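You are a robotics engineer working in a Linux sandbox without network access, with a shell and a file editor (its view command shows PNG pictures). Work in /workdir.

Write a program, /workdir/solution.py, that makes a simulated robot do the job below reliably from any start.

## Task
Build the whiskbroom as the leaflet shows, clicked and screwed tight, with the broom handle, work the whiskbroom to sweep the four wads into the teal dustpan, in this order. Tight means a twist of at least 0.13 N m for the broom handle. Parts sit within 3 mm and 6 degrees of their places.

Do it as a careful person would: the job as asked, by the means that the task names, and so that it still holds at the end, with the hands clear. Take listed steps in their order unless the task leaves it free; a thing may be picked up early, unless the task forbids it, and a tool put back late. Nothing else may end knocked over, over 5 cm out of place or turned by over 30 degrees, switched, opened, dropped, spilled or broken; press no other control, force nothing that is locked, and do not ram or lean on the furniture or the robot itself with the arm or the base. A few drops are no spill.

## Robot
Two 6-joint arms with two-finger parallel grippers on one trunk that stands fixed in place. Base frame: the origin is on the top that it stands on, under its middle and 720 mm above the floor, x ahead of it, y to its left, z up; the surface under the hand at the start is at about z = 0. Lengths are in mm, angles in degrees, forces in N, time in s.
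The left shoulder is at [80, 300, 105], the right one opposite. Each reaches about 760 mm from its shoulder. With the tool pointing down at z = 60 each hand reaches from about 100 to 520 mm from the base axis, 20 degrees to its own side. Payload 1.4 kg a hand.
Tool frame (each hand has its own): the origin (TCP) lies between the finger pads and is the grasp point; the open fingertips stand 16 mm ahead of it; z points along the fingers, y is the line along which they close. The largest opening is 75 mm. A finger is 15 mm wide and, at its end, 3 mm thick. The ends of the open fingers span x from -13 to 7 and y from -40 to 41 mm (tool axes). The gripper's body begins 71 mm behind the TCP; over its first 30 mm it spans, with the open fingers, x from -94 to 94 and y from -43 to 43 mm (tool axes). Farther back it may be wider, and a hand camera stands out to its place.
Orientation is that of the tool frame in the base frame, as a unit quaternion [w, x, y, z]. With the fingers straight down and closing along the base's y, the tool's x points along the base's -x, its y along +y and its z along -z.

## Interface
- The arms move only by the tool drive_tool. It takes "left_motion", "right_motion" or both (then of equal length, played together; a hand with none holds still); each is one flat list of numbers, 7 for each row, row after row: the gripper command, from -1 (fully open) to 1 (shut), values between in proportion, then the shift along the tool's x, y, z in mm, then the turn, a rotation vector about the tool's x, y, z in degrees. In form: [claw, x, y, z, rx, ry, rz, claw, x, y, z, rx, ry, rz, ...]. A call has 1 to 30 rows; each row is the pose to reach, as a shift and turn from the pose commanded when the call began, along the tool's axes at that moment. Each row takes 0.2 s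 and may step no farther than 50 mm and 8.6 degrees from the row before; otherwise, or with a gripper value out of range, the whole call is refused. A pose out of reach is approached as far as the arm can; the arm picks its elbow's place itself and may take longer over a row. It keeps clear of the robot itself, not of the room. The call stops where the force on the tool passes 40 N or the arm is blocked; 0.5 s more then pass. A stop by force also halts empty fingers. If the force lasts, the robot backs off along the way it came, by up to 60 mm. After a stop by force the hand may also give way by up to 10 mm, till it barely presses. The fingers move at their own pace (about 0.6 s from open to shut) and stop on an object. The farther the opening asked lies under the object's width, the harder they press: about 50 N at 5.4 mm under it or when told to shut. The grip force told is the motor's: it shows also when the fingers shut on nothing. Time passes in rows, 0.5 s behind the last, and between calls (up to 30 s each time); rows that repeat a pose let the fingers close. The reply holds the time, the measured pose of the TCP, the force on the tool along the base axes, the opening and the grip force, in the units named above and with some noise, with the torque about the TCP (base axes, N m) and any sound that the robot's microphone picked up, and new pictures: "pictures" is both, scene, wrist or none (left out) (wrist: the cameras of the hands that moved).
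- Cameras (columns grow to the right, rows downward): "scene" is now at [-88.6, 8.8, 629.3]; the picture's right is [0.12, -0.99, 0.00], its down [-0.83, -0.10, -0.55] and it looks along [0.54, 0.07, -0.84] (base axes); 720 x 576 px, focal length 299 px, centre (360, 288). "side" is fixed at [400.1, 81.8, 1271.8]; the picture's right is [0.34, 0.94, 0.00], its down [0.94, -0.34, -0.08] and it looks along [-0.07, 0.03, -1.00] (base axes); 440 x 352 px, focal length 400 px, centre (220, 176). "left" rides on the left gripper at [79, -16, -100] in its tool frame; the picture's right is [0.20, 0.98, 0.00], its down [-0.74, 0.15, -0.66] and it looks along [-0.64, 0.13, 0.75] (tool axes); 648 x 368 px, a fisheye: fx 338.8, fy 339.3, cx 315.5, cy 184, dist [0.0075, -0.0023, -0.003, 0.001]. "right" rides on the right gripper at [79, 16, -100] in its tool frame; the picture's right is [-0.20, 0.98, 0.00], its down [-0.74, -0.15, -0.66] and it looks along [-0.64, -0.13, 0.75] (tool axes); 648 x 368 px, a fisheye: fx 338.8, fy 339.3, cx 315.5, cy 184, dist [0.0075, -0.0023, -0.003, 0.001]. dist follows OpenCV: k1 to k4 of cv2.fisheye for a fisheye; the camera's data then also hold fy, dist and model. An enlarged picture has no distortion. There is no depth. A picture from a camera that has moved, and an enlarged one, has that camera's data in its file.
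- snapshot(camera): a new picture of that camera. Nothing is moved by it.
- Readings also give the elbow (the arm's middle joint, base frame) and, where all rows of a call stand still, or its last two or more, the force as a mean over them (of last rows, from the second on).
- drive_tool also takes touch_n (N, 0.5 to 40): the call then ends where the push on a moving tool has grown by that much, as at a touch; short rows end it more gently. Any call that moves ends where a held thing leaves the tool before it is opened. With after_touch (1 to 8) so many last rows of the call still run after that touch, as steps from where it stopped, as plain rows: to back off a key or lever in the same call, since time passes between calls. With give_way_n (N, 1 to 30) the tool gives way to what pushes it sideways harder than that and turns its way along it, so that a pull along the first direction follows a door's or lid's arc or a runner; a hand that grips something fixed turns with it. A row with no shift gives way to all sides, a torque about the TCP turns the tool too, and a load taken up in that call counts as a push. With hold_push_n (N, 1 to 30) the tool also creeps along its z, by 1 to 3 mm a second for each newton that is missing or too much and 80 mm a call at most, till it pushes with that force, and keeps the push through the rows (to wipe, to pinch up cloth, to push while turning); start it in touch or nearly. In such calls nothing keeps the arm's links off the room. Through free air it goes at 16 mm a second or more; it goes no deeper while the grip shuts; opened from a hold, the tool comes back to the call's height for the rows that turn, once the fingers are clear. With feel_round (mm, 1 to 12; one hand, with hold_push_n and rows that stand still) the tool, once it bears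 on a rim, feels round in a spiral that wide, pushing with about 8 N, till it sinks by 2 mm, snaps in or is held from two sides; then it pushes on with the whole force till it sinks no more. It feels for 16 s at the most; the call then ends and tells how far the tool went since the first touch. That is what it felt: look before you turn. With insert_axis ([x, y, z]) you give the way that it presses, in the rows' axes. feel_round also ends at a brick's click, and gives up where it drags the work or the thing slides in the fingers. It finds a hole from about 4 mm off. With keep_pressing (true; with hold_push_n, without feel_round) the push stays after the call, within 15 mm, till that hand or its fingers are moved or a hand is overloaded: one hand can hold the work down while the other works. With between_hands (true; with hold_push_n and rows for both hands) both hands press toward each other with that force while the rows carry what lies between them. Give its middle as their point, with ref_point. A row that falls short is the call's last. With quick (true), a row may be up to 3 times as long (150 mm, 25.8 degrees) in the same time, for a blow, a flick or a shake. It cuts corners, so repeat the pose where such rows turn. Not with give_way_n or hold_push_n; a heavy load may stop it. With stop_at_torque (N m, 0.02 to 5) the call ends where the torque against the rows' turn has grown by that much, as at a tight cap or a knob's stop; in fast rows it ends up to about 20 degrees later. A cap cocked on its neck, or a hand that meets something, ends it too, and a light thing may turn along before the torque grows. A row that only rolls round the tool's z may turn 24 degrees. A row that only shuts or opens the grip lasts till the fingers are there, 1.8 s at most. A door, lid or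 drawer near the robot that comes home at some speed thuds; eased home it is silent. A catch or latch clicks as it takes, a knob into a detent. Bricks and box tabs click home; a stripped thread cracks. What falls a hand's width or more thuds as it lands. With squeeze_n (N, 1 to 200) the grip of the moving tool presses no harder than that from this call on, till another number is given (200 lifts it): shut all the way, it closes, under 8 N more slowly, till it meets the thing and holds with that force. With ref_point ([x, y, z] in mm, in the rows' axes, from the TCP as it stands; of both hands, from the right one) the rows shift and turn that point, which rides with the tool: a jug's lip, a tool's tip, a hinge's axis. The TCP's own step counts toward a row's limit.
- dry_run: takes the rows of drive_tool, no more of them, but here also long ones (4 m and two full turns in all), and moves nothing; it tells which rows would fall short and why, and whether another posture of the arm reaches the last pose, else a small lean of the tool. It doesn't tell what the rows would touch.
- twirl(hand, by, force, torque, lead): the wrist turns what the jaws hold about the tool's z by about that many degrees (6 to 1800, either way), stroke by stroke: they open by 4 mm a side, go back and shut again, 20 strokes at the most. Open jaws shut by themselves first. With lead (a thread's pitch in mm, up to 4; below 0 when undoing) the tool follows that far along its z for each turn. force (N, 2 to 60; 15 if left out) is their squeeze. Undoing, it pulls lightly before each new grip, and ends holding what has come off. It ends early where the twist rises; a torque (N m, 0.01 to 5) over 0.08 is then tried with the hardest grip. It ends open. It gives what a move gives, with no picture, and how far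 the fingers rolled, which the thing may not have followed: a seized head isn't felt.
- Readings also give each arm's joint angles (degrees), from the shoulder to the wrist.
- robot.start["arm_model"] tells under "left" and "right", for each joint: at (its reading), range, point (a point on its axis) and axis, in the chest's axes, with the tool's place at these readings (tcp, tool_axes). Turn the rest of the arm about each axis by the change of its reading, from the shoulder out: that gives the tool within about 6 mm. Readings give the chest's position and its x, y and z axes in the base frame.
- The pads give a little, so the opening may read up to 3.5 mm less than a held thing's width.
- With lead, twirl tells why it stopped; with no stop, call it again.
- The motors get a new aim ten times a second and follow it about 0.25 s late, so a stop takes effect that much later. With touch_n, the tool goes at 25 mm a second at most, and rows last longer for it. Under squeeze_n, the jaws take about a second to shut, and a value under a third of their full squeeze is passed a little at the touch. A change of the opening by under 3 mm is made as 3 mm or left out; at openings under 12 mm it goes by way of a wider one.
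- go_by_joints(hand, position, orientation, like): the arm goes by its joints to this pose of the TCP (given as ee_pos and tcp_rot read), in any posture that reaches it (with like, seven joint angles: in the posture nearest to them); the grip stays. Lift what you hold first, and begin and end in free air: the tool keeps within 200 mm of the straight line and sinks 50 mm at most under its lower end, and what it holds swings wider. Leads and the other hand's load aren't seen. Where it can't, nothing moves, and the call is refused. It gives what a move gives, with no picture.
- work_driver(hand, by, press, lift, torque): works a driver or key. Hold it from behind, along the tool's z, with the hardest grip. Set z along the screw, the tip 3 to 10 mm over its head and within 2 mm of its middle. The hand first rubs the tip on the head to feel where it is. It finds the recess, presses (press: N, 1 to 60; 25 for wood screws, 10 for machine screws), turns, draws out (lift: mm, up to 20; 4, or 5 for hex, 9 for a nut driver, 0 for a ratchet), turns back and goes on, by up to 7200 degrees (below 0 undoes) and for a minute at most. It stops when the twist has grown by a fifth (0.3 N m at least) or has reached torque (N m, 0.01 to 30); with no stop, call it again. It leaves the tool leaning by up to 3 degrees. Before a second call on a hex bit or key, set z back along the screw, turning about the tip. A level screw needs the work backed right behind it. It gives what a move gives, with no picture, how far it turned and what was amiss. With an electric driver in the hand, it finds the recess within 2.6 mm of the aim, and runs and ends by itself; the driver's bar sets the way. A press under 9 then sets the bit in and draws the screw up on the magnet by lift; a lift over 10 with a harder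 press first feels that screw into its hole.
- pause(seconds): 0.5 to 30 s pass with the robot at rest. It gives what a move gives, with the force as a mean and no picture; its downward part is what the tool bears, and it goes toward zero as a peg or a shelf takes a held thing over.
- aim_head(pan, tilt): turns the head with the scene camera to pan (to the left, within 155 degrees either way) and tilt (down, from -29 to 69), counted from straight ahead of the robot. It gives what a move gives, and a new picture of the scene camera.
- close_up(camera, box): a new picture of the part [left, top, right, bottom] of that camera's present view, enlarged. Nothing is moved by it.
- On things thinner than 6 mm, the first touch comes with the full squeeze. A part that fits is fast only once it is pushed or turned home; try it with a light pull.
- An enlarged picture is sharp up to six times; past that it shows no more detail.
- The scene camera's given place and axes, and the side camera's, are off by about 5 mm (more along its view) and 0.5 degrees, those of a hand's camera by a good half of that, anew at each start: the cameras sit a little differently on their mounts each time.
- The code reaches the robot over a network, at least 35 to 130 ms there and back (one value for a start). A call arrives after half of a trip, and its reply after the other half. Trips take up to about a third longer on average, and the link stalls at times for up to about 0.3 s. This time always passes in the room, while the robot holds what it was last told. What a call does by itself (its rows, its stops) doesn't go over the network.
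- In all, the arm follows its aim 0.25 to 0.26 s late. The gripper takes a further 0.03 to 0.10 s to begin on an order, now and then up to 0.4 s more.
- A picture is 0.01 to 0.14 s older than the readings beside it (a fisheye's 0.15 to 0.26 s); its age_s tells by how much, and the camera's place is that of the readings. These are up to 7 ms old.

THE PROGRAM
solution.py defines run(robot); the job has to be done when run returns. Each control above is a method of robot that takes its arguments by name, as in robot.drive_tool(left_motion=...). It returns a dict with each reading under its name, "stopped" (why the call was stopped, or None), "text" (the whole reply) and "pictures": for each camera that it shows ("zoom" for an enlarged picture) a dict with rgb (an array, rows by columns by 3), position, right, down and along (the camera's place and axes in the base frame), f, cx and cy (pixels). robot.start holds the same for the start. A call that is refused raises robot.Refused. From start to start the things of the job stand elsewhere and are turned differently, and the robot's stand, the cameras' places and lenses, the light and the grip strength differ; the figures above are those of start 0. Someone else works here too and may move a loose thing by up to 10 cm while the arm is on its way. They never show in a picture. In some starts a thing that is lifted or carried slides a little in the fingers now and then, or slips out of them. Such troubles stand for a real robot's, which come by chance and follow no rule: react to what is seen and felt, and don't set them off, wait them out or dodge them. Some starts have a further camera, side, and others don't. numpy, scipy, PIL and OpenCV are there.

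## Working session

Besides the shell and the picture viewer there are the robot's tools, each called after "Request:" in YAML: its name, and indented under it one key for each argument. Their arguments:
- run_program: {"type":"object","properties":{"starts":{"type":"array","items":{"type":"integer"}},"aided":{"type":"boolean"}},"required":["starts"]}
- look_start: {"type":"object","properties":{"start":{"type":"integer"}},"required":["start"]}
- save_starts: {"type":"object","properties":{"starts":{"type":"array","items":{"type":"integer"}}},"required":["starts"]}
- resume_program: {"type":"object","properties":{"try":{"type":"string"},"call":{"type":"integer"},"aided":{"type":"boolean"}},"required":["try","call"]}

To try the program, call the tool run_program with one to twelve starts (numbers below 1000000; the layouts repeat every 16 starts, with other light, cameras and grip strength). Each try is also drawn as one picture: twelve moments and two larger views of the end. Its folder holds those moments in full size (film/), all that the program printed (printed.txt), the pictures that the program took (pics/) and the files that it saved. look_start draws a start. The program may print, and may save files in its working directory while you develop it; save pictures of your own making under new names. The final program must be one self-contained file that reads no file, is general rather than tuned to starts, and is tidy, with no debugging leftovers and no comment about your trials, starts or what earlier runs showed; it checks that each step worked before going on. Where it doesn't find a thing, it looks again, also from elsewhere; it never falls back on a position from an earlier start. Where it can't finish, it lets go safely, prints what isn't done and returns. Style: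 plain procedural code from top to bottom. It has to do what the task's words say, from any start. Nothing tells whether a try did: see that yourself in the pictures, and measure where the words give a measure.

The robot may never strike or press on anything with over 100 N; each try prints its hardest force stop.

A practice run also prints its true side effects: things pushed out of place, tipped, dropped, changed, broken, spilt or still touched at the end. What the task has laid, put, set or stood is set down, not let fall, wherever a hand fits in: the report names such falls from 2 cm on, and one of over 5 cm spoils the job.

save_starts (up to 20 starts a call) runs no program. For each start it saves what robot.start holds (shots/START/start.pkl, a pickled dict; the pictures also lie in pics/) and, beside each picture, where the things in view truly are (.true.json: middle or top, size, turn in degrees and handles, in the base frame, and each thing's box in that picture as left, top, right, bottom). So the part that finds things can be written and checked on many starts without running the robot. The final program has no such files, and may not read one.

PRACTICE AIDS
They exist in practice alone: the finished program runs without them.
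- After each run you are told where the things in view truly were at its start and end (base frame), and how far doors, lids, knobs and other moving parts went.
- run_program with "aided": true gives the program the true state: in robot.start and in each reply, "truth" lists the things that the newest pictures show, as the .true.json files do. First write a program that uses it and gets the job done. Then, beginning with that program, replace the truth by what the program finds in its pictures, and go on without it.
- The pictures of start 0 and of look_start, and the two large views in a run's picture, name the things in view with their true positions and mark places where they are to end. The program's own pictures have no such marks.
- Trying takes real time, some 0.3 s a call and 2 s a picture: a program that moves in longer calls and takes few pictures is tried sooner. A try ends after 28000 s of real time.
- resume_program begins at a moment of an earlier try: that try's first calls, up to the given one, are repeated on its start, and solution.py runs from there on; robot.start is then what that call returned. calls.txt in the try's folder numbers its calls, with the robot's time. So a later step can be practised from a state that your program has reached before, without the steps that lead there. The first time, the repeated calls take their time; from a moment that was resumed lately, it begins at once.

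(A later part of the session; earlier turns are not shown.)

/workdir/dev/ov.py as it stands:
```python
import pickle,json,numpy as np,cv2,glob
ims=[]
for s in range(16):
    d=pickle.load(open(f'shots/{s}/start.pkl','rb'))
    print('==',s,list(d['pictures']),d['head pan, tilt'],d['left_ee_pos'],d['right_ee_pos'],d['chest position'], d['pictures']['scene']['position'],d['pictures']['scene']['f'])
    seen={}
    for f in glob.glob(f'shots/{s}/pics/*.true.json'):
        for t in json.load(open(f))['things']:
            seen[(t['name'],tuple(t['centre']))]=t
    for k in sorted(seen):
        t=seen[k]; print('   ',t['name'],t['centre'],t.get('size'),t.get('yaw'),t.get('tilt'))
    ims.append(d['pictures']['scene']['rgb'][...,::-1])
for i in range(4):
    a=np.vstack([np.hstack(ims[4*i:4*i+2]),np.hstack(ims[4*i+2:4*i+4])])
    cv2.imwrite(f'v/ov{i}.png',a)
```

```bash
cd /workdir; sed -i "s/d\['head pan, tilt'\]/d.get('head pan, tilt')/" dev/ov.py; python3 dev/ov.py; python3 -c "
import pickle
for s in (1,2):
  d=pickle.load(open(f'shots/{s}/start.pkl','rb'));print(d['text']); print(d.keys())"
```

```text
== 0 ['scene', 'right', 'left', 'side'] [7.0, 56.9] [399.7, 296.6, 130.3] [399.3, -296.5, 131.0] [-0.0, 0.1, 104.8] [-88.6   8.8 629.3] 298.6
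    bristle bar [395.0, 41.0, 95.0] [176.0, 30.0, 12.0] -92.0 0
    bristle tuft [249.0, 200.0, 58.0] [24.0, 18.0, 97.0] -92.0 0
    bristle tuft [251.0, 260.0, 58.0] [24.0, 18.0, 97.0] -92.0 0
    bristle tuft [252.0, 320.0, 58.0] [24.0, 18.0, 97.0] -92.0 0
    bristle tuft [359.0, 197.0, 58.0] [24.0, 18.0, 97.0] -92.0 0
    bristle tuft [361.0, 257.0, 58.0] [24.0, 18.0, 97.0] -92.0 0
    bristle tuft [362.0, 317.0, 58.0] [24.0, 18.0, 97.0] -92.0 0
    broom collar [467.0, -158.0, 6.0] [29.0, 29.0, 12.0] -95.0 0
    broom handle [294.0, -146.0, 67.0] [21.0, 21.0, 115.0] -92.0 0
    broom shoulder [374.0, -171.0, 47.0] [166.0, 30.0, 76.0] -92.0 0
    grip sleeve [232.0, -142.0, 33.0] [25.0, 25.0, 47.0] 127.0 0
    hanging cap [268.0, -225.0, 22.0] [25.0, 25.0, 26.0] 65.0 0
    orange tissue wad [304.0, 438.0, 13.0] [36.0, 31.0, 27.0] 167.0 21
    small yellow t-shirt [606.0, 229.0, 32.0] None None None
    teal dustpan [491.0, 615.0, 32.0] [260.0, 190.0, 64.0] -93.0 0
    whiskbroom leaflet [601.0, -145.0, 133.0] [420.0, 193.0, 265.0] -88.0 0
== 1 ['scene', 'right', 'left', 'side'] None [399.7, 296.8, 129.9] [399.1, -296.6, 130.8] [0.1, -0.0, 105.0] [ 341.4  751.9 1038.6] 599.4
    bristle bar [392.0, 36.0, 95.0] [176.0, 30.0, 12.0] -89.0 0
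    bristle tuft [238.0, 309.0, 58.0] [24.0, 18.0, 97.0] -89.0 0
    bristle tuft [239.0, 249.0, 58.0] [24.0, 18.0, 97.0] -89.0 0
    bristle tuft [240.0, 189.0, 58.0] [24.0, 18.0, 97.0] -89.0 0
    bristle tuft [348.0, 311.0, 58.0] [24.0, 18.0, 97.0] -89.0 0
    bristle tuft [349.0, 251.0, 58.0] [24.0, 18.0, 97.0] -89.0 0
    bristle tuft [350.0, 191.0, 58.0] [24.0, 18.0, 97.0] -89.0 0
    broom collar [246.0, -154.0, 15.0] [29.0, 29.0, 12.0] -104.0 0
    broom handle [300.0, -155.0, 67.0] [21.0, 21.0, 115.0] -89.0 0
    broom shoulder [381.0, -177.0, 47.0] [166.0, 30.0, 76.0] -89.0 0
    grip sleeve [458.0, -228.0, 24.0] [25.0, 25.0, 47.0] -178.0 0
    hanging cap [253.0, -307.0, 13.0] [25.0, 25.0, 26.0] -16.0 0
    orange tissue wad [340.0, 446.0, 13.0] [36.0, 31.0, 27.0] 157.0 21
    red tissue wad [263.0, 437.0, 13.0] [36.0, 31.0, 27.0] 15.0 4
    small yellow t-shirt [606.0, 229.0, 32.0] None None None
    teal dustpan [514.0, 498.0, 32.0] [260.0, 190.0, 64.0] -180.0 0
== 2 ['scene', 'right', 'left', 'side'] [16.0, 52.3] [399.5, 296.7, 119.1] [399.3, -296.6, 130.8] [-0.0, 0.1, 105.1] [-86.   21.2 635.3] 286.5
    bristle bar [365.0, 40.0, 95.0] [176.0, 30.0, 12.0] -90.0 0
    bristle tuft [215.0, 195.0, 58.0] [24.0, 18.0, 97.0] -90.0 0
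    bristle tuft [215.0, 255.0, 58.0] [24.0, 18.0, 97.0] -90.0 0
    bristle tuft [215.0, 315.0, 58.0] [24.0, 18.0, 97.0] -90.0 0
    bristle tuft [325.0, 195.0, 58.0] [24.0, 18.0, 97.0] -90.0 0
    bristle tuft [325.0, 255.0, 58.0] [24.0, 18.0, 97.0] -90.0 0
    bristle tuft [325.0, 315.0, 58.0] [24.0, 18.0, 97.0] -90.0 0
    broom collar [418.0, -165.0, 6.0] [29.0, 29.0, 12.0] -141.0 0
    broom handle [270.0, -150.0, 67.0] [21.0, 21.0, 115.0] -90.0 0
    broom shoulder [350.0, -173.0, 47.0] [166.0, 30.0, 76.0] -90.0 0
    grip sleeve [197.0, -178.0, 33.0] [25.0, 25.0, 47.0] -138.0 0
    hanging cap [335.0, -289.0, 13.0] [25.0, 25.0, 26.0] -55.0 0
    orange tissue wad [273.0, 424.0, 13.0] [36.0, 31.0, 27.0] 143.0 21
    small yellow t-shirt [556.0, 229.0, 32.0] None None None
    teal dustpan [466.0, 480.0, 32.0] [260.0, 190.0, 64.0] 176.0 0
    whiskbroom leaflet [553.0, -160.0, 133.0] [420.0, 193.0, 265.0] -90.0 0
== 3 ['scene', 'right', 'left', 'side'] None [399.8, 296.3, 130.5] [399.4, -296.9, 130.7] [-0.1, 0.1, 105.0] [-380.7 1489.6 1212.5] 791.3
    bristle bar [432.0, 39.0, 95.0] [176.0, 30.0, 12.0] -91.0 0
    bristle tuft [285.0, 197.0, 58.0] [24.0, 18.0, 97.0] -91.0 0
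    bristle tuft [286.0, 257.0, 58.0] [24.0, 18.0, 97.0] -91.0 0
    bristle tuft [288.0, 317.0, 58.0] [24.0, 18.0, 97.0] -91.0 0
    bristle tuft [395.0, 194.0, 58.0] [24.0, 18.0, 97.0] -91.0 0
    bristle tuft [396.0, 254.0, 58.0] [24.0, 18.0, 97.0] -91.0 0
    bristle tuft [397.0, 314.0, 58.0] [24.0, 18.0, 97.0] -91.0 0
    broom collar [286.0, -171.0, 15.0] [29.0, 29.0, 12.0] -57.0 0
    broom handle [333.0, -149.0, 67.0] [21.0, 21.0, 115.0] -91.0 0
    broom shoulder [435.0, -205.0, 23.0] [166.0, 30.0, 76.0] 94.0 94
    green tissue wad [295.0, 512.0, 13.0] [36.0, 31.0, 27.0] 8.0 1
    grip sleeve [365.0, -240.0, 33.0] [25.0, 25.0, 47.0] 150.0 0
    hanging cap [276.0, -287.0, 9.0] [25.0, 25.0, 26.0] -160.0 124
    orange tissue wad [364.0, 452.0, 13.0] [36.0, 31.0, 27.0] 167.0 21
    red tissue wad [288.0, 438.0, 13.0] [36.0, 31.0, 27.0] 27.0 4
    teal dustpan [557.0, 549.0, 32.0] [260.0, 190.0, 64.0] 97.0 0
== 4 ['scene', 'right', 'left', 'side'] None [397.5, 296.4, 131.5] [399.3, -296.6, 130.7] [0.0, 0.1, 105.0] [ -70.5  914.2 1199.5] 791.3
    bristle bar [448.0, 29.0, 95.0] [176.0, 30.0, 12.0] -83.0 0
    bristle tuft [265.0, 283.0, 58.0] [24.0, 18.0, 97.0] -83.0 0
    bristle tuft [272.0, 224.0, 58.0] [24.0, 18.0, 97.0] -83.0 0
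    bristle tuft [280.0, 164.0, 58.0] [24.0, 18.0, 97.0] -83.0 0
    bristle tuft [374.0, 297.0, 58.0] [24.0, 18.0, 97.0] -83.0 0
    bristle tuft [382.0, 238.0, 58.0] [24.0, 18.0, 97.0] -83.0 0
    bristle tuft [389.0, 178.0, 58.0] [24.0, 18.0, 97.0] -83.0 0
    broom collar [506.0, -135.0, 12.0] [29.0, 29.0, 12.0] -100.0 29
    broom handle [378.0, -171.0, 67.0] [21.0, 21.0, 115.0] -83.0 0
    broom shoulder [460.0, -184.0, 47.0] [166.0, 30.0, 76.0] -83.0 0
    green tissue wad [287.0, 506.0, 13.0] [36.0, 31.0, 27.0] 2.0 1
    grip sleeve [300.0, -188.0, 33.0] [25.0, 25.0, 47.0] 61.0 0
    hanging cap [394.0, -270.0, 22.0] [25.0, 25.0, 26.0] -22.0 0
    orange tissue wad [389.0, 466.0, 13.0] [36.0, 31.0, 27.0] 171.0 21
    red tissue wad [294.0, 438.0, 13.0] [36.0, 31.0, 27.0] -17.0 4
    teal dustpan [580.0, 451.0, 32.0] [260.0, 190.0, 64.0] -176.0 0
== 5 ['scene', 'right', 'left', 'side'] None [399.6, 297.0, 134.9] [396.9, -296.5, 131.8] [0.1, 0.1, 105.0] [ 103.9 1056.7 1199.1] 791.3
    bristle bar [415.0, 40.0, 95.0] [176.0, 30.0, 12.0] -90.0 0
    bristle tuft [265.0, 195.0, 58.0] [24.0, 18.0, 97.0] -90.0 0
    bristle tuft [265.0, 255.0, 58.0] [24.0, 18.0, 97.0] -90.0 0
    bristle tuft [265.0, 315.0, 58.0] [24.0, 18.0, 97.0] -90.0 0
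    bristle tuft [375.0, 195.0, 58.0] [24.0, 18.0, 97.0] -90.0 0
    bristle tuft [375.0, 255.0, 58.0] [24.0, 18.0, 97.0] -90.0 0
    bristle tuft [375.0, 315.0, 58.0] [24.0, 18.0, 97.0] -90.0 0
    broom collar [279.0, -319.0, 6.0] [29.0, 29.0, 12.0] -38.0 0
    broom handle [320.0, -150.0, 67.0] [21.0, 21.0, 115.0] -90.0 0
    broom shoulder [392.0, -272.0, 22.0] [166.0, 30.0, 76.0] -101.0 92
    grip sleeve [293.0, -205.0, 33.0] [25.0, 25.0, 47.0] -38.0 0
    hanging cap [231.0, -193.0, 22.0] [25.0, 25.0, 26.0] -112.0 0
    orange tissue wad [313.0, 439.0, 13.0] [36.0, 31.0, 27.0] 169.0 21
    red tissue wad [243.0, 432.0, 13.0] [36.0, 31.0, 27.0] 4.0 4
    teal dustpan [518.0, 480.0, 32.0] [260.0, 190.0, 64.0] 173.0 0
    whiskbroom leaflet [572.0, -154.0, 133.0] [420.0, 193.0, 265.0] -88.0 0
== 6 ['scene', 'right', 'left', 'side'] [-7.0, 59.2] [399.6, 296.5, 110.7] [398.9, -296.9, 130.6] [0.0, 0.0, 105.1] [-91.1  -8.4 626.5] 270.6
    bristle bar [402.0, 38.0, 95.0] [176.0, 30.0, 12.0] -89.0 0
    bristle tuft [247.0, 310.0, 58.0] [24.0, 18.0, 97.0] -89.0 0
    bristle tuft [248.0, 250.0, 58.0] [24.0, 18.0, 97.0] -89.0 0
    bristle tuft [249.0, 190.0, 58.0] [24.0, 18.0, 97.0] -89.0 0
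    bristle tuft [357.0, 312.0, 58.0] [24.0, 18.0, 97.0] -89.0 0
    bristle tuft [358.0, 252.0, 58.0] [24.0, 18.0, 97.0] -89.0 0
    bristle tuft [359.0, 192.0, 58.0] [24.0, 18.0, 97.0] -89.0 0
    broom collar [236.0, -156.0, 15.0] [29.0, 29.0, 12.0] -89.0 0
    broom handle [311.0, -154.0, 67.0] [21.0, 21.0, 115.0] -89.0 0
    broom shoulder [235.0, -283.0, 15.0] [166.0, 30.0, 76.0] -169.0 91
    grip sleeve [340.0, -225.0, 33.0] [25.0, 25.0, 47.0] -168.0 0
    hanging cap [406.0, -138.0, 22.0] [25.0, 25.0, 26.0] -139.0 0
    orange tissue wad [338.0, 445.0, 13.0] [36.0, 31.0, 27.0] 174.0 21
    red tissue wad [247.0, 420.0, 13.0] [36.0, 31.0, 27.0] 9.0 4
    teal dustpan [531.0, 523.0, 32.0] [260.0, 190.0, 64.0] -165.0 0
    whiskbroom leaflet [601.0, -188.0, 133.0] [420.0, 193.0, 265.0] -91.0 0
== 7 ['scene', 'right', 'left', 'side'] None [399.7, 296.7, 130.7] [399.9, -297.1, 130.4] [-0.1, -0.0, 105.1] [-356.2 1470.1 1166.4] 791.3
    bristle bar [415.0, 40.0, 95.0] [176.0, 30.0, 12.0] -90.0 0
    bristle tuft [265.0, 195.0, 58.0] [24.0, 18.0, 97.0] -90.0 0
    bristle tuft [265.0, 255.0, 58.0] [24.0, 18.0, 97.0] -90.0 0
    bristle tuft [265.0, 315.0, 58.0] [24.0, 18.0, 97.0] -90.0 0
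    bristle tuft [375.0, 195.0, 58.0] [24.0, 18.0, 97.0] -90.0 0
    bristle tuft [375.0, 255.0, 58.0] [24.0, 18.0, 97.0] -90.0 0
    bristle tuft [375.0, 315.0, 58.0] [24.0, 18.0, 97.0] -90.0 0
    broom collar [420.0, -303.0, 6.0] [29.0, 29.0, 12.0] -69.0 0
    broom handle [320.0, -150.0, 67.0] [21.0, 21.0, 115.0] -90.0 0
    broom shoulder [400.0, -173.0, 47.0] [166.0, 30.0, 76.0] -90.0 0
    grip sleeve [226.0, -138.0, 33.0] [25.0, 25.0, 47.0] -157.0 0
    hanging cap [304.0, -274.0, 17.0] [25.0, 25.0, 26.0] -15.0 27
    orange tissue wad [326.0, 440.0, 13.0] [36.0, 31.0, 27.0] 163.0 21
    red tissue wad [251.0, 443.0, 13.0] [36.0, 31.0, 27.0] 13.0 4
    small yellow t-shirt [606.0, 229.0, 32.0] None None None
    teal dustpan [518.0, 494.0, 32.0] [260.0, 190.0, 64.0] 165.0 0
== 8 ['scene', 'right', 'left', 'side'] None [419.9, 290.9, 124.9] [399.5, -296.9, 130.8] [-0.1, 0.1, 104.9] [-219.5 1092.9 1027.7] 791.3
    bristle bar [465.0, 40.0, 95.0] [176.0, 30.0, 12.0] -90.0 0
    bristle tuft [315.0, 196.0, 58.0] [24.0, 18.0, 97.0] -90.0 0
    bristle tuft [315.0, 256.0, 58.0] [24.0, 18.0, 97.0] -90.0 0
    bristle tuft [315.0, 315.0, 58.0] [24.0, 18.0, 97.0] -90.0 0
    bristle tuft [423.0, 318.0, 58.0] [24.0, 18.0, 97.0] -90.0 7
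    bristle tuft [425.0, 195.0, 58.0] [24.0, 18.0, 97.0] -90.0 0
    bristle tuft [425.0, 255.0, 58.0] [24.0, 18.0, 97.0] -90.0 0
    broom collar [399.0, -291.0, 6.0] [29.0, 29.0, 12.0] 135.0 0
    broom handle [370.0, -149.0, 67.0] [21.0, 21.0, 115.0] -90.0 0
    broom shoulder [478.0, -187.0, 23.0] [166.0, 30.0, 76.0] -93.0 94
    grip sleeve [278.0, -143.0, 33.0] [25.0, 25.0, 47.0] 5.0 0
    hanging cap [342.0, -198.0, 22.0] [25.0, 25.0, 26.0] 12.0 0
    orange tissue wad [374.0, 447.0, 13.0] [36.0, 31.0, 27.0] 157.0 21
    purple tissue wad [376.0, 509.0, 14.0] [36.0, 31.0, 27.0] 10.0 0
    red tissue wad [306.0, 460.0, 13.0] [36.0, 31.0, 27.0] -6.0 4
    teal dustpan [571.0, 513.0, 32.0] [260.0, 190.0, 64.0] 163.0 0
== 9 ['scene', 'right', 'left', 'side'] None [399.9, 296.5, 131.9] [399.7, -297.3, 130.7] [0.1, -0.2, 105.1] [ 377.7 1069.9 1204.6] 791.3
    bristle bar [415.0, 40.0, 95.0] [176.0, 30.0, 12.0] -90.0 0
    bristle tuft [265.0, 195.0, 58.0] [24.0, 18.0, 97.0] -90.0 0
    bristle tuft [265.0, 255.0, 58.0] [24.0, 18.0, 97.0] -90.0 0
    bristle tuft [265.0, 315.0, 58.0] [24.0, 18.0, 97.0] -90.0 0
    bristle tuft [375.0, 195.0, 58.0] [24.0, 18.0, 97.0] -90.0 0
    bristle tuft [375.0, 255.0, 58.0] [24.0, 18.0, 97.0] -90.0 0
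    bristle tuft [375.0, 315.0, 58.0] [24.0, 18.0, 97.0] -90.0 0
    broom collar [343.0, -339.0, 6.0] [29.0, 29.0, 12.0] 71.0 0
    broom handle [320.0, -150.0, 67.0] [21.0, 21.0, 115.0] -90.0 0
    broom shoulder [400.0, -173.0, 47.0] [166.0, 30.0, 76.0] -90.0 0
    grip sleeve [294.0, -259.0, 33.0] [25.0, 25.0, 47.0] -36.0 0
    hanging cap [474.0, -138.0, 12.0] [25.0, 25.0, 26.0] -96.0 90
    orange tissue wad [316.0, 443.0, 13.0] [36.0, 31.0, 27.0] 171.0 21
    red tissue wad [233.0, 428.0, 13.0] [36.0, 31.0, 27.0] 6.0 4
    small yellow t-shirt [606.0, 229.0, 32.0] None None None
    teal dustpan [518.0, 479.0, 32.0] [260.0, 190.0, 64.0] 178.0 0
== 10 ['scene', 'right', 'left', 'side'] None [399.5, 296.2, 132.7] [398.8, -296.7, 130.7] [0.1, 0.1, 104.8] [-258.1  702.5 1374.4] 791.3
    bristle bar [408.0, 56.0, 95.0] [176.0, 30.0, 12.0] -89.0 0
    bristle tuft [255.0, 330.0, 58.0] [24.0, 18.0, 97.0] -89.0 0
    bristle tuft [256.0, 210.0, 58.0] [24.0, 18.0, 97.0] -89.0 0
    bristle tuft [256.0, 270.0, 58.0] [24.0, 18.0, 97.0] -89.0 0
    bristle tuft [365.0, 331.0, 58.0] [24.0, 18.0, 97.0] -89.0 0
    bristle tuft [366.0, 211.0, 58.0] [24.0, 18.0, 97.0] -89.0 0
    bristle tuft [366.0, 271.0, 58.0] [24.0, 18.0, 97.0] -89.0 0
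    broom collar [390.0, -324.0, 6.0] [29.0, 29.0, 12.0] -37.0 0
    broom handle [315.0, -135.0, 67.0] [21.0, 21.0, 115.0] -89.0 0
    broom shoulder [251.0, -133.0, 23.0] [166.0, 30.0, 76.0] -96.0 94
    grip sleeve [465.0, -206.0, 12.0] [25.0, 25.0, 47.0] 91.0 90
    hanging cap [338.0, -350.0, 13.0] [25.0, 25.0, 26.0] -75.0 0
    orange tissue wad [327.0, 423.0, 13.0] [36.0, 31.0, 27.0] 163.0 21
    red tissue wad [235.0, 442.0, 13.0] [36.0, 31.0, 27.0] -29.0 4
    small yellow t-shirt [606.0, 229.0, 32.0] None None None
    teal dustpan [518.0, 510.0, 32.0] [260.0, 190.0, 64.0] 166.0 0
== 11 ['scene', 'right', 'left', 'side'] None [399.5, 296.8, 131.0] [399.6, -297.2, 130.7] [-0.0, -0.2, 105.0] [-118.  1084.8 1590.6] 791.3
    bristle bar [448.0, -8.0, 95.0] [176.0, 30.0, 12.0] -93.0 0
    bristle tuft [306.0, 155.0, 58.0] [24.0, 18.0, 97.0] -93.0 0
    bristle tuft [309.0, 214.0, 58.0] [24.0, 18.0, 97.0] -93.0 0
    bristle tuft [312.0, 274.0, 58.0] [24.0, 18.0, 97.0] -93.0 0
    bristle tuft [416.0, 149.0, 58.0] [24.0, 18.0, 97.0] -93.0 0
    bristle tuft [419.0, 209.0, 58.0] [24.0, 18.0, 97.0] -93.0 0
    bristle tuft [421.0, 269.0, 58.0] [24.0, 18.0, 97.0] -93.0 0
    broom collar [275.0, -251.0, 15.0] [29.0, 29.0, 12.0] 21.0 0
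    broom handle [344.0, -193.0, 67.0] [21.0, 21.0, 115.0] -93.0 0
    broom shoulder [437.0, -206.0, 23.0] [166.0, 30.0, 76.0] -121.0 94
    grip sleeve [422.0, -350.0, 24.0] [25.0, 25.0, 47.0] -143.0 0
    hanging cap [332.0, -313.0, 18.0] [25.0, 25.0, 26.0] 48.0 33
    orange tissue wad [377.0, 406.0, 13.0] [36.0, 31.0, 27.0] 156.0 21
    purple tissue wad [374.0, 475.0, 14.0] [36.0, 31.0, 27.0] -18.0 0
    red tissue wad [290.0, 414.0, 13.0] [36.0, 31.0, 27.0] 9.0 4
    teal dustpan [577.0, 426.0, 32.0] [260.0, 190.0, 64.0] -177.0 0
== 12 ['scene', 'right', 'left', 'side'] None [400.0, 296.7, 132.0] [399.5, -297.0, 130.7] [0.0, 0.1, 105.2] [-137.7  750.4  957. ] 600.7
    bristle bar [366.0, 36.0, 95.0] [176.0, 30.0, 12.0] -94.0 0
    bristle tuft [228.0, 202.0, 58.0] [24.0, 18.0, 97.0] -94.0 0
    bristle tuft [233.0, 262.0, 58.0] [24.0, 18.0, 97.0] -94.0 0
    bristle tuft [237.0, 321.0, 58.0] [24.0, 18.0, 97.0] -94.0 0
    bristle tuft [338.0, 193.0, 58.0] [24.0, 18.0, 97.0] -94.0 0
    bristle tuft [343.0, 253.0, 58.0] [24.0, 18.0, 97.0] -94.0 0
    bristle tuft [347.0, 313.0, 58.0] [24.0, 18.0, 97.0] -94.0 0
    broom collar [278.0, -211.0, 15.0] [29.0, 29.0, 12.0] -79.0 0
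    broom handle [257.0, -146.0, 67.0] [21.0, 21.0, 115.0] -94.0 0
    broom shoulder [335.0, -175.0, 47.0] [166.0, 30.0, 76.0] -94.0 0
    grip sleeve [452.0, -194.0, 24.0] [25.0, 25.0, 47.0] 135.0 0
    hanging cap [372.0, -344.0, 13.0] [25.0, 25.0, 26.0] -140.0 0
    orange tissue wad [298.0, 448.0, 13.0] [36.0, 31.0, 27.0] 145.0 21
    small yellow t-shirt [606.0, 229.0, 32.0] None None None
    teal dustpan [532.0, 526.0, 32.0] [260.0, 190.0, 64.0] -176.0 0
    whiskbroom leaflet [602.0, -139.0, 133.0] [420.0, 193.0, 265.0] -90.0 0
== 13 ['scene', 'right', 'left', 'side'] [-1.8, 52.5] [399.5, 296.4, 113.6] [399.5, -297.0, 130.9] [0.2, 0.2, 105.0] [-83.2  -2.3 635.1] 371.7
    bristle bar [465.0, -10.0, 95.0] [176.0, 30.0, 12.0] -90.0 0
    bristle tuft [315.0, 145.0, 58.0] [24.0, 18.0, 97.0] -90.0 0
    bristle tuft [315.0, 205.0, 58.0] [24.0, 18.0, 97.0] -90.0 0
    bristle tuft [315.0, 265.0, 58.0] [24.0, 18.0, 97.0] -90.0 0
    bristle tuft [424.0, 264.0, 58.0] [24.0, 18.0, 97.0] -92.0 0
    bristle tuft [425.0, 145.0, 58.0] [24.0, 18.0, 97.0] -90.0 0
    bristle tuft [425.0, 205.0, 58.0] [24.0, 18.0, 97.0] -90.0 0
    broom collar [346.0, -377.0, 6.0] [29.0, 29.0, 12.0] 123.0 0
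    broom handle [370.0, -200.0, 67.0] [21.0, 21.0, 115.0] -90.0 0
    broom shoulder [441.0, -255.0, 23.0] [166.0, 30.0, 76.0] -84.0 94
    grip sleeve [429.0, -397.0, 24.0] [25.0, 25.0, 47.0] -169.0 0
    hanging cap [284.0, -343.0, 13.0] [25.0, 25.0, 26.0] 120.0 0
    orange tissue wad [376.0, 391.0, 13.0] [36.0, 31.0, 27.0] 151.0 21
    purple tissue wad [363.0, 477.0, 14.0] [36.0, 31.0, 27.0] -3.0 0
    red tissue wad [296.0, 389.0, 13.0] [36.0, 31.0, 27.0] 11.0 4
    teal dustpan [527.0, 507.0, 32.0] [260.0, 190.0, 64.0] -85.0 0
== 14 ['scene', 'right', 'left', 'side'] None [399.6, 296.1, 115.5] [399.4, -296.4, 130.8] [0.1, -0.0, 105.0] [-252.4  960.1 1042. ] 791.3
    bristle bar [444.0, 14.0, 95.0] [176.0, 30.0, 12.0] -86.0 0
    bristle tuft [277.0, 279.0, 58.0] [24.0, 18.0, 97.0] -86.0 0
    bristle tuft [281.0, 219.0, 58.0] [24.0, 18.0, 97.0] -86.0 0
    bristle tuft [285.0, 159.0, 58.0] [24.0, 18.0, 97.0] -86.0 0
    bristle tuft [387.0, 286.0, 58.0] [24.0, 18.0, 97.0] -86.0 0
    bristle tuft [391.0, 226.0, 58.0] [24.0, 18.0, 97.0] -86.0 0
    bristle tuft [395.0, 166.0, 58.0] [24.0, 18.0, 97.0] -86.0 0
    broom collar [513.0, -233.0, 6.0] [29.0, 29.0, 12.0] 49.0 0
    broom handle [361.0, -182.0, 67.0] [21.0, 21.0, 115.0] -86.0 0
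    broom shoulder [442.0, -200.0, 47.0] [166.0, 30.0, 76.0] -86.0 0
    grip sleeve [355.0, -369.0, 24.0] [25.0, 25.0, 47.0] -28.0 0
    hanging cap [288.0, -353.0, 13.0] [25.0, 25.0, 26.0] -38.0 0
    orange tissue wad [371.0, 393.0, 13.0] [36.0, 31.0, 27.0] 139.0 21
    purple tissue wad [370.0, 457.0, 14.0] [36.0, 31.0, 27.0] -9.0 0
    red tissue wad [277.0, 373.0, 13.0] [36.0, 31.0, 27.0] -25.0 4
    teal dustpan [565.0, 443.0, 32.0] [260.0, 190.0, 64.0] -178.0 0
== 15 ['scene', 'right', 'left', 'side'] None [400.0, 296.4, 130.1] [399.5, -296.9, 130.6] [0.1, 0.1, 104.9] [ 420.   747.  1039.4] 637.2
    bristle bar [415.0, 40.0, 95.0] [176.0, 30.0, 12.0] -90.0 0
    bristle tuft [265.0, 195.0, 58.0] [24.0, 18.0, 97.0] -90.0 0
    bristle tuft [265.0, 255.0, 58.0] [24.0, 18.0, 97.0] -90.0 0
    bristle tuft [265.0, 315.0, 58.0] [24.0, 18.0, 97.0] -90.0 0
    bristle tuft [375.0, 195.0, 58.0] [24.0, 18.0, 97.0] -90.0 0
    bristle tuft [375.0, 255.0, 58.0] [24.0, 18.0, 97.0] -90.0 0
    bristle tuft [375.0, 315.0, 58.0] [24.0, 18.0, 97.0] -90.0 0
    broom collar [417.0, -149.0, 15.0] [29.0, 29.0, 12.0] 137.0 0
    broom handle [320.0, -150.0, 67.0] [21.0, 21.0, 115.0] -90.0 0
    broom shoulder [391.0, -268.0, 22.0] [166.0, 30.0, 76.0] 101.0 92
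    grip sleeve [312.0, -323.0, 24.0] [25.0, 25.0, 47.0] -90.0 0
    hanging cap [253.0, -328.0, 13.0] [25.0, 25.0, 26.0] -123.0 0
    orange tissue wad [326.0, 447.0, 13.0] [36.0, 31.0, 27.0] 141.0 21
    small yellow t-shirt [606.0, 229.0, 32.0] None None None
    teal dustpan [524.0, 476.0, 32.0] [260.0, 190.0, 64.0] 173.0 0
    whiskbroom leaflet [573.0, -124.0, 133.0] [420.0, 193.0, 265.0] -90.0 0
t: 0.0
left_ee_pos: [399.7, 296.8, 129.9]
left_tcp_rot: [0.005, -0.004, 1.0, -0.005]
left_force: [-0.4, -0.6, 0.0]
left_moment: [-0.02, 0.0, 0.01]
left_width: 74.9
left_grasp_force: 0.0
left_joint angles: [0.2, 24.8, 0.0, 73.1, 81.6, 89.4, 0.7]
left_elbow: [191.1, 300.2, 345.0]
right_ee_pos: [399.1, -296.6, 130.8]
right_tcp_rot: [0.003, 0.004, 1.0, 0.004]
right_force: [0.3, 0.1, -0.1]
right_moment: [-0.01, 0.0, 0.01]
right_width: 74.9
right_grasp_force: 0.2
right_joint angles: [0.2, 24.8, 0.0, 73.0, 81.9, 89.5, 0.8]
right_elbow: [190.9, -299.0, 344.9]
chest position: [0.1, -0.0, 105.0]
chest axes: [[1.0, 0.0, 0.0], [0.0, 1.0, 0.0], [0.0, 0.0, 1.0]]
dict_keys(['stopped', 'text', 't', 'left_ee_pos', 'left_tcp_rot', 'left_force', 'left_moment', 'left_width', 'left_grasp_force', 'left_joint angles', 'left_elbow', 'right_ee_pos', 'right_tcp_rot', 'right_force', 'right_moment', 'right_width', 'right_grasp_force', 'right_joint angles', 'right_elbow', 'chest position', 'chest axes', 'pictures', 'arm_model'])
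t: 0.0
left_ee_pos: [399.5, 296.7, 119.1]
left_tcp_rot: [0.003, -0.005, 1.0, -0.004]
left_force: [-1.4, -0.7, 0.7]
left_moment: [-0.02, 0.01, -0.03]
left_width: 75.0
left_grasp_force: 0.1
left_joint angles: [0.2, 24.6, 0.0, 75.8, 79.2, 89.5, 0.8]
left_elbow: [189.9, 299.1, 345.0]
right_ee_pos: [399.3, -296.6, 130.8]
right_tcp_rot: [0.004, 0.004, 1.0, 0.004]
right_force: [-0.5, -0.7, 0.4]
right_moment: [0.01, -0.03, -0.02]
right_width: 75.0
right_grasp_force: 0.0
right_joint angles: [0.3, 24.9, 0.0, 72.8, 81.9, 89.6, 0.7]
right_elbow: [190.9, -298.9, 344.8]
chest position: [-0.0, 0.1, 105.1]
chest axes: [[1.0, 0.0, 0.0], [0.0, 1.0, 0.0], [0.0, 0.0, 1.0]]
head pan, tilt: [16.0, 52.3]
dict_keys(['stopped', 'text', 't', 'left_ee_pos', 'left_tcp_rot', 'left_force', 'left_moment', 'left_width', 'left_grasp_force', 'left_joint angles', 'left_elbow', 'right_ee_pos', 'right_tcp_rot', 'right_force', 'right_moment', 'right_width', 'right_grasp_force', 'right_joint angles', 'right_elbow', 'chest position', 'chest axes', 'head pan, tilt', 'pictures', 'arm_model'])
```

View /workdir/v/ov0.png

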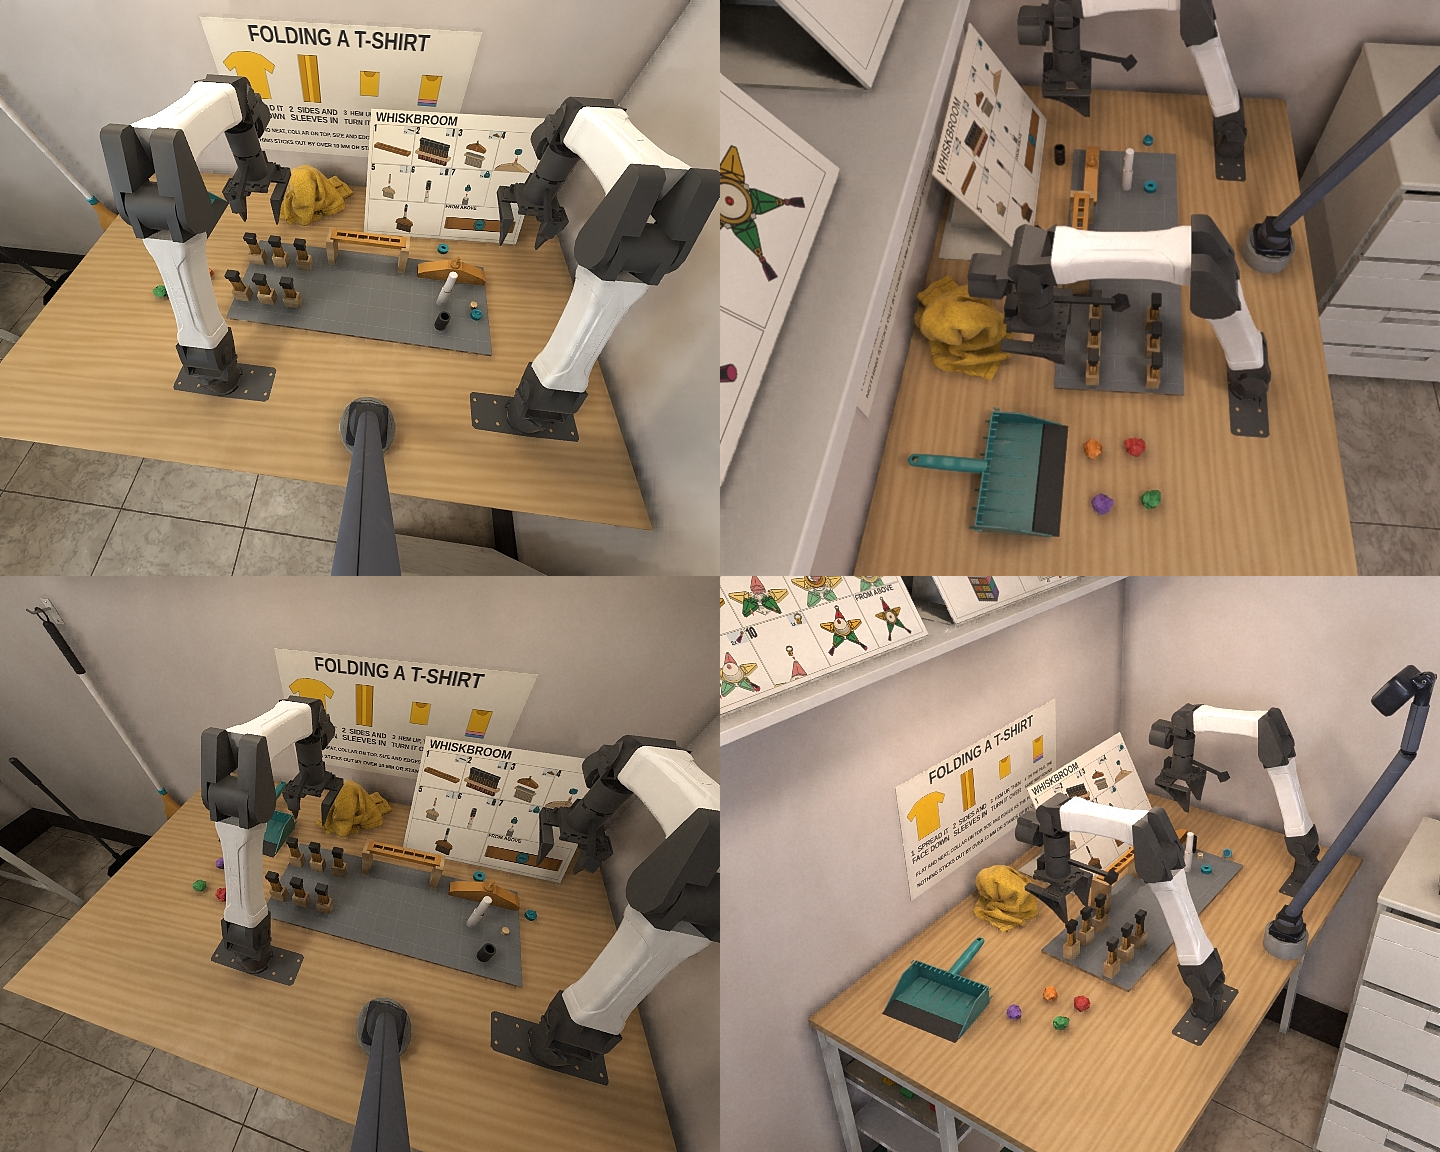

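View /workdir/v/ov1.png

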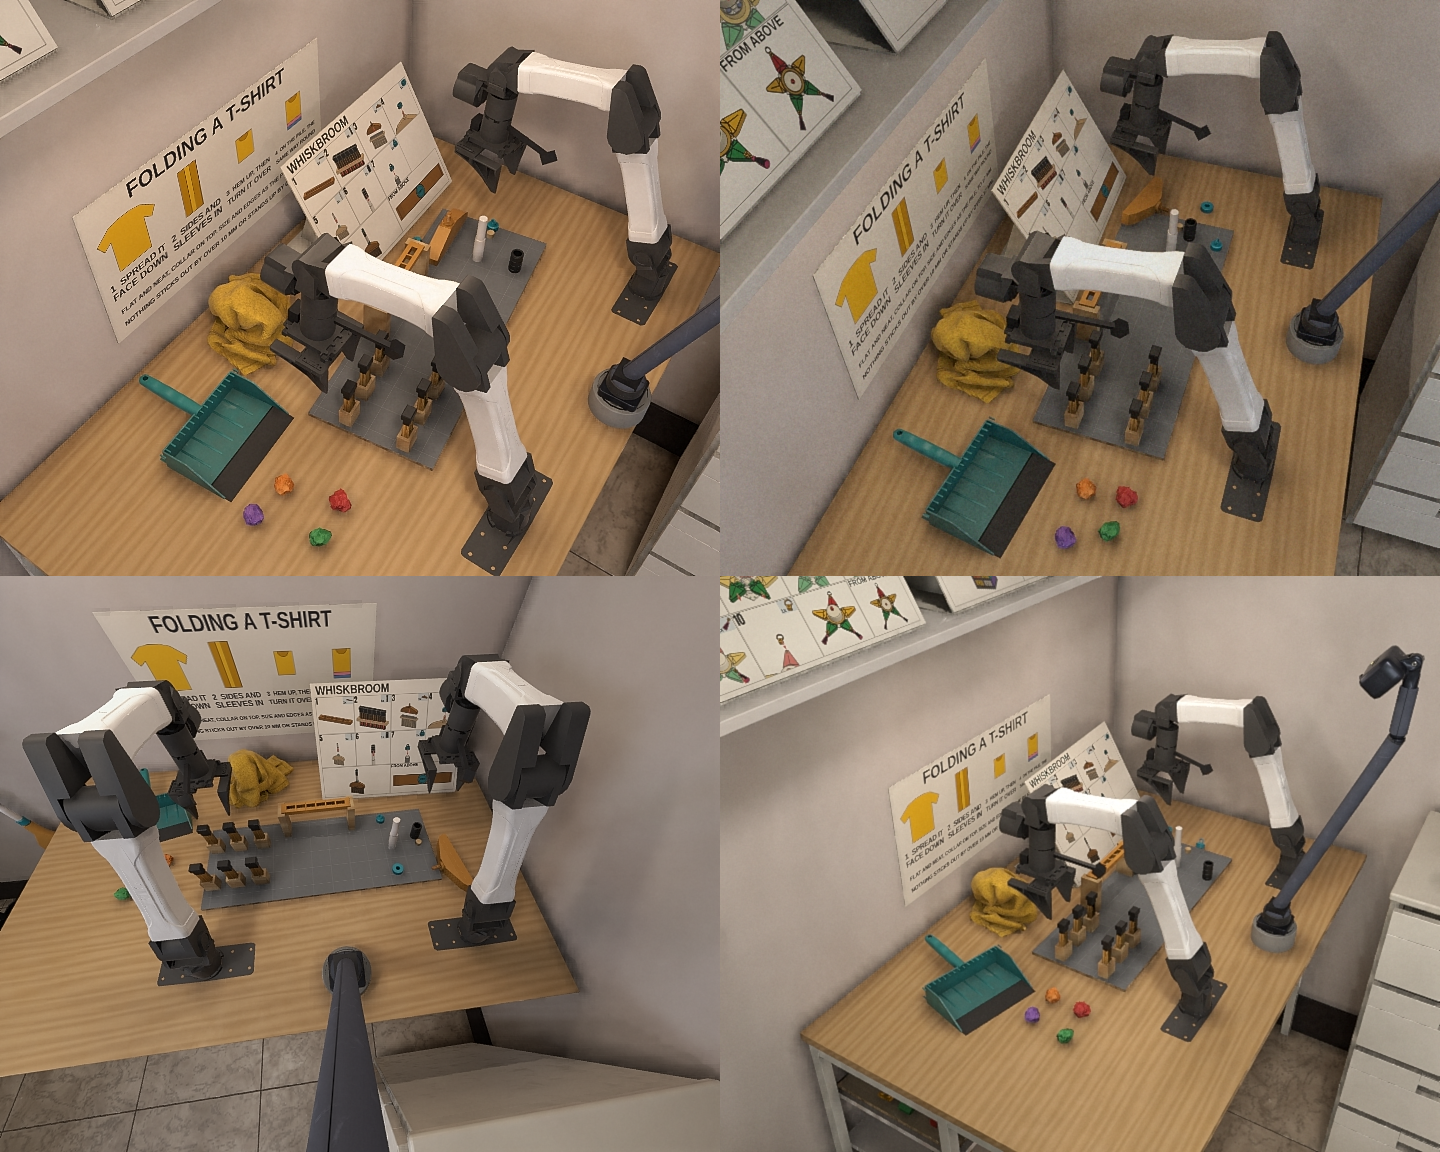

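View /workdir/v/ov2.png

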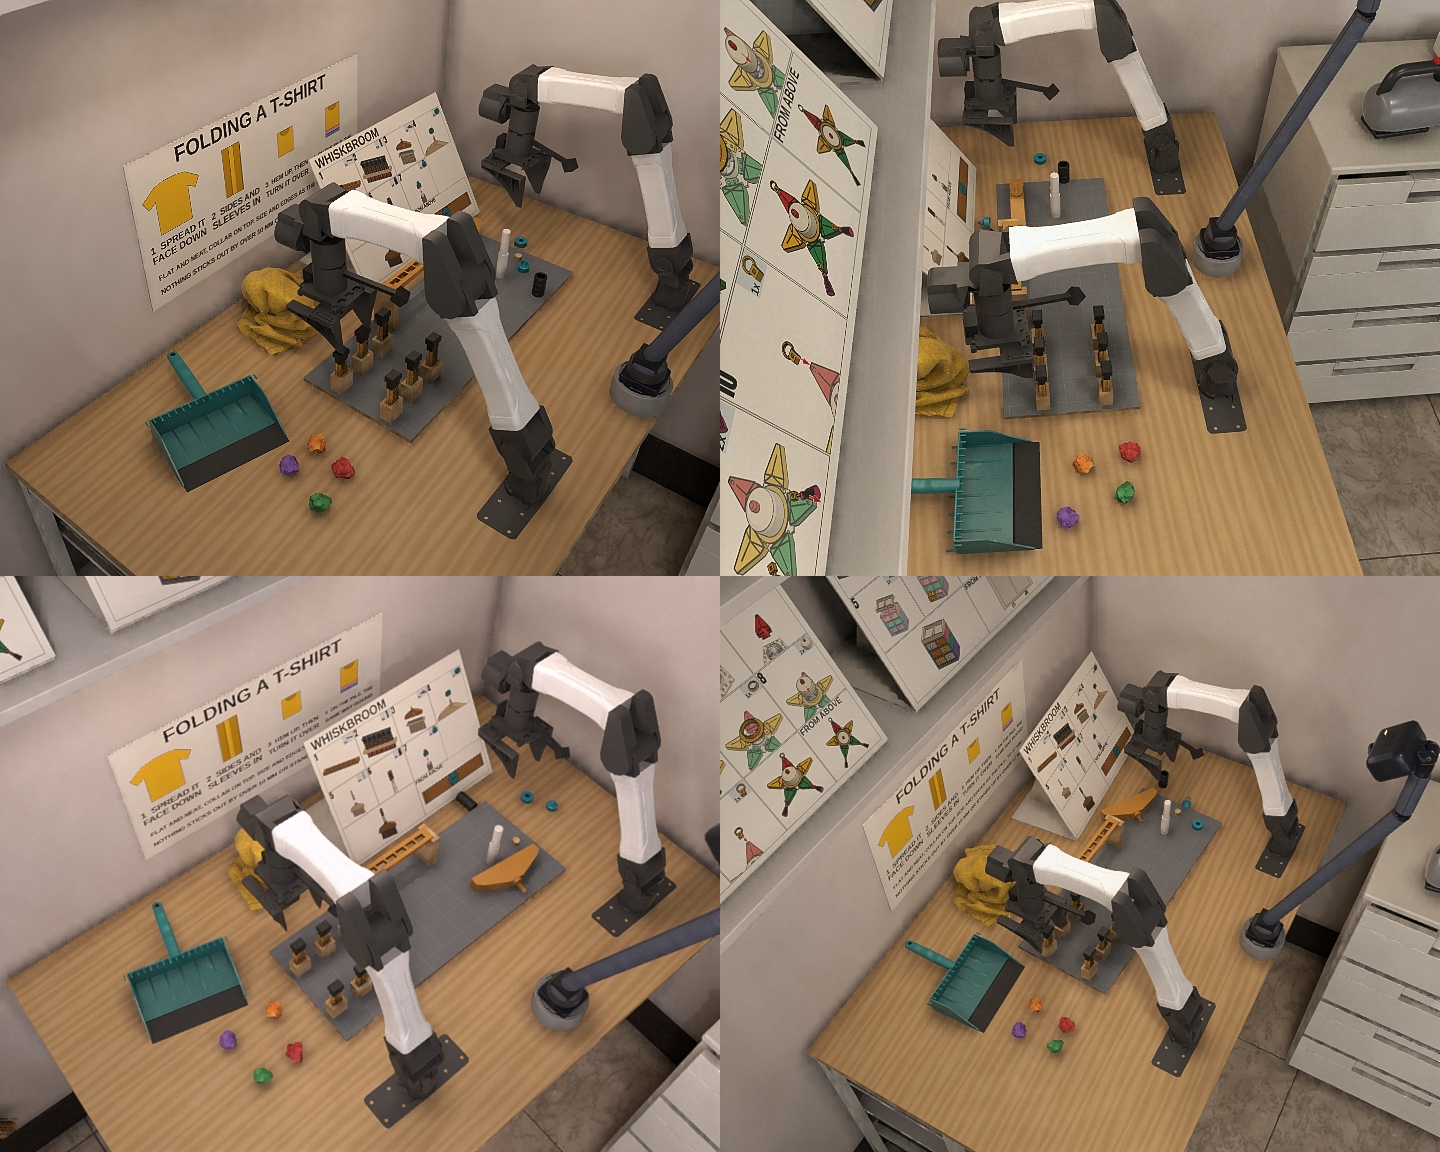

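View /workdir/v/ov3.png

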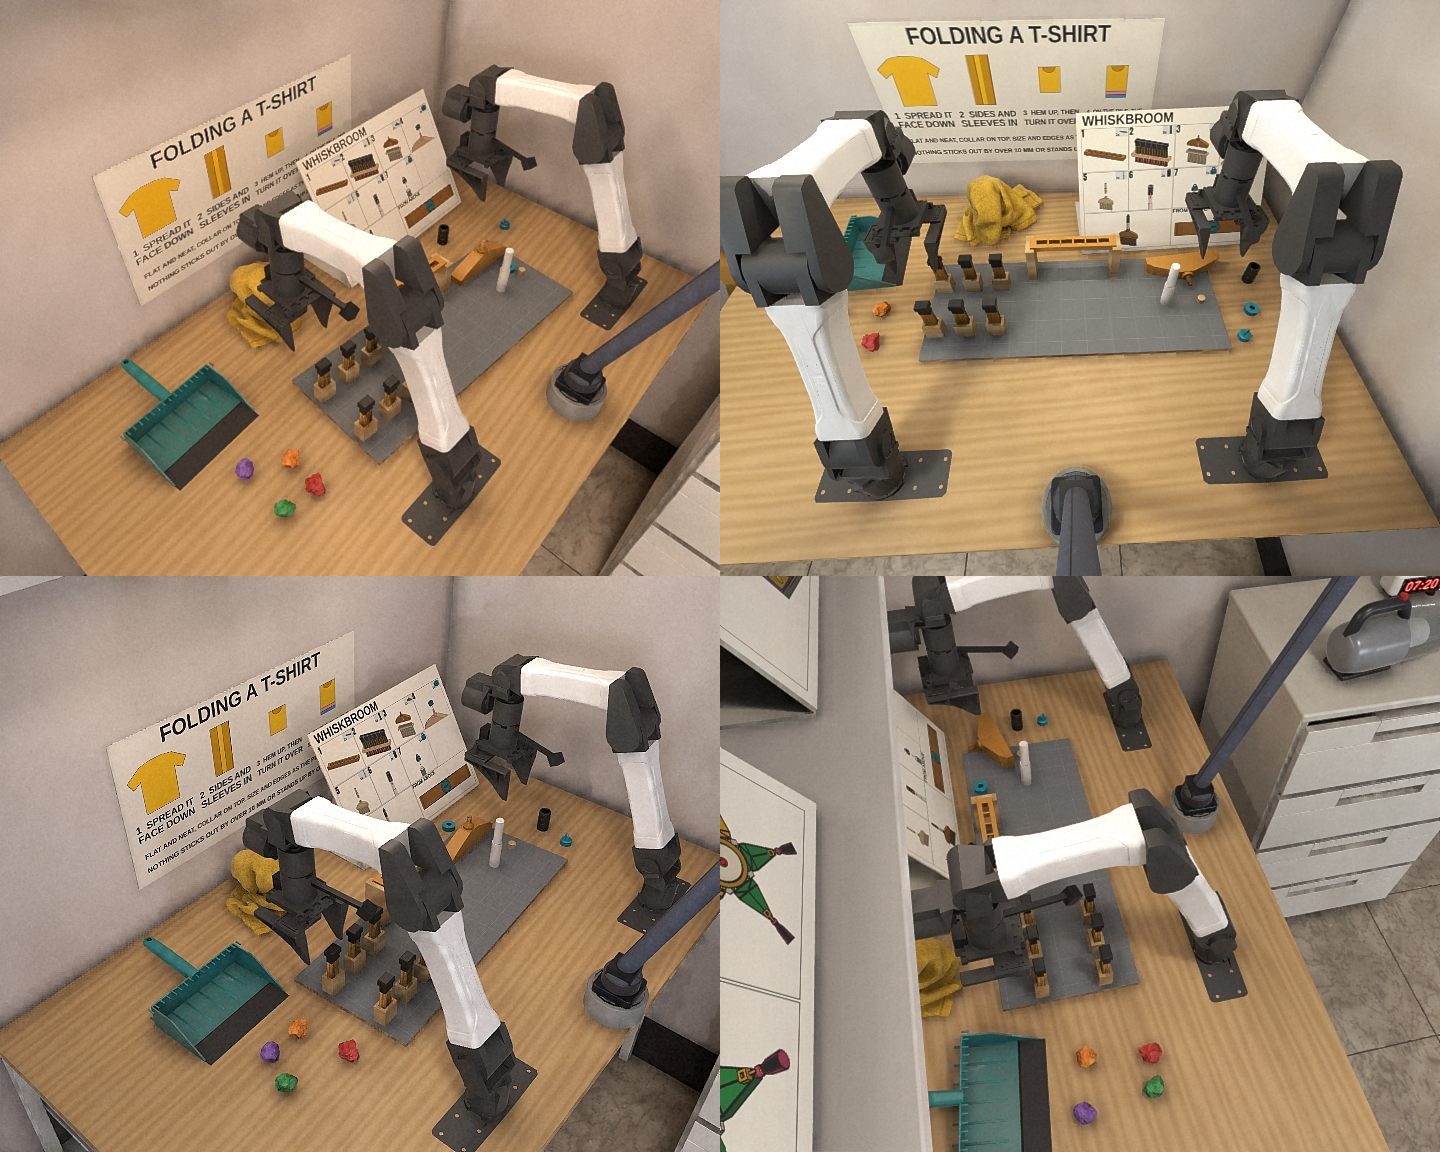

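Request:
save_starts:
  starts: [16,17,18,19,20,21,22,23,24,25,26,27,28,29,30,31,32,33,34,35]

```text
shots/16: start.pkl, pics/000_scene.true.json, pics/000_right.true.json, pics/000_left.true.json, pics/000_side.true.json
shots/17: start.pkl, pics/000_scene.true.json, pics/000_right.true.json, pics/000_left.true.json, pics/000_side.true.json
shots/18: start.pkl, pics/000_scene.true.json, pics/000_right.true.json, pics/000_left.true.json, pics/000_side.true.json
shots/19: start.pkl, pics/000_scene.true.json, pics/000_right.true.json, pics/000_left.true.json, pics/000_side.true.json
shots/20: start.pkl, pics/000_scene.true.json, pics/000_right.true.json, pics/000_left.true.json, pics/000_side.true.json
shots/21: start.pkl, pics/000_scene.true.json, pics/000_right.true.json, pics/000_left.true.json, pics/000_side.true.json
shots/22: start.pkl, pics/000_scene.true.json, pics/000_right.true.json, pics/000_left.true.json, pics/000_side.true.json
shots/23: start.pkl, pics/000_scene.true.json, pics/000_right.true.json, pics/000_left.true.json, pics/000_side.true.json
shots/24: start.pkl, pics/000_scene.true.json, pics/000_right.true.json, pics/000_left.true.json, pics/000_side.true.json
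shots/25: start.pkl, pics/000_scene.true.json, pics/000_right.true.json, pics/000_left.true.json, pics/000_side.true.json
shots/26: start.pkl, pics/000_scene.true.json, pics/000_right.true.json, pics/000_left.true.json, pics/000_side.true.json
shots/27: start.pkl, pics/000_scene.true.json, pics/000_right.true.json, pics/000_left.true.json, pics/000_side.true.json
shots/28: start.pkl, pics/000_scene.true.json, pics/000_right.true.json, pics/000_left.true.json, pics/000_side.true.json
shots/29: start.pkl, pics/000_scene.true.json, pics/000_right.true.json, pics/000_left.true.json, pics/000_side.true.json
shots/30: start.pkl, pics/000_scene.true.json, pics/000_right.true.json, pics/000_left.true.json, pics/000_side.true.json
shots/31: start.pkl, pics/000_scene.true.json, pics/000_right.true.json, pics/000_left.true.json, pics/000_side.true.json
shots/32: start.pkl, pics/000_scene.true.json, pics/000_right.true.json, pics/000_left.true.json, pics/000_side.true.json
shots/33: start.pkl, pics/000_scene.true.json, pics/000_right.true.json, pics/000_left.true.json, pics/000_side.true.json
shots/34: start.pkl, pics/000_scene.true.json, pics/000_right.true.json, pics/000_left.true.json, pics/000_side.true.json
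shots/35: start.pkl, pics/000_scene.true.json, pics/000_right.true.json, pics/000_left.true.json, pics/000_side.true.json
```

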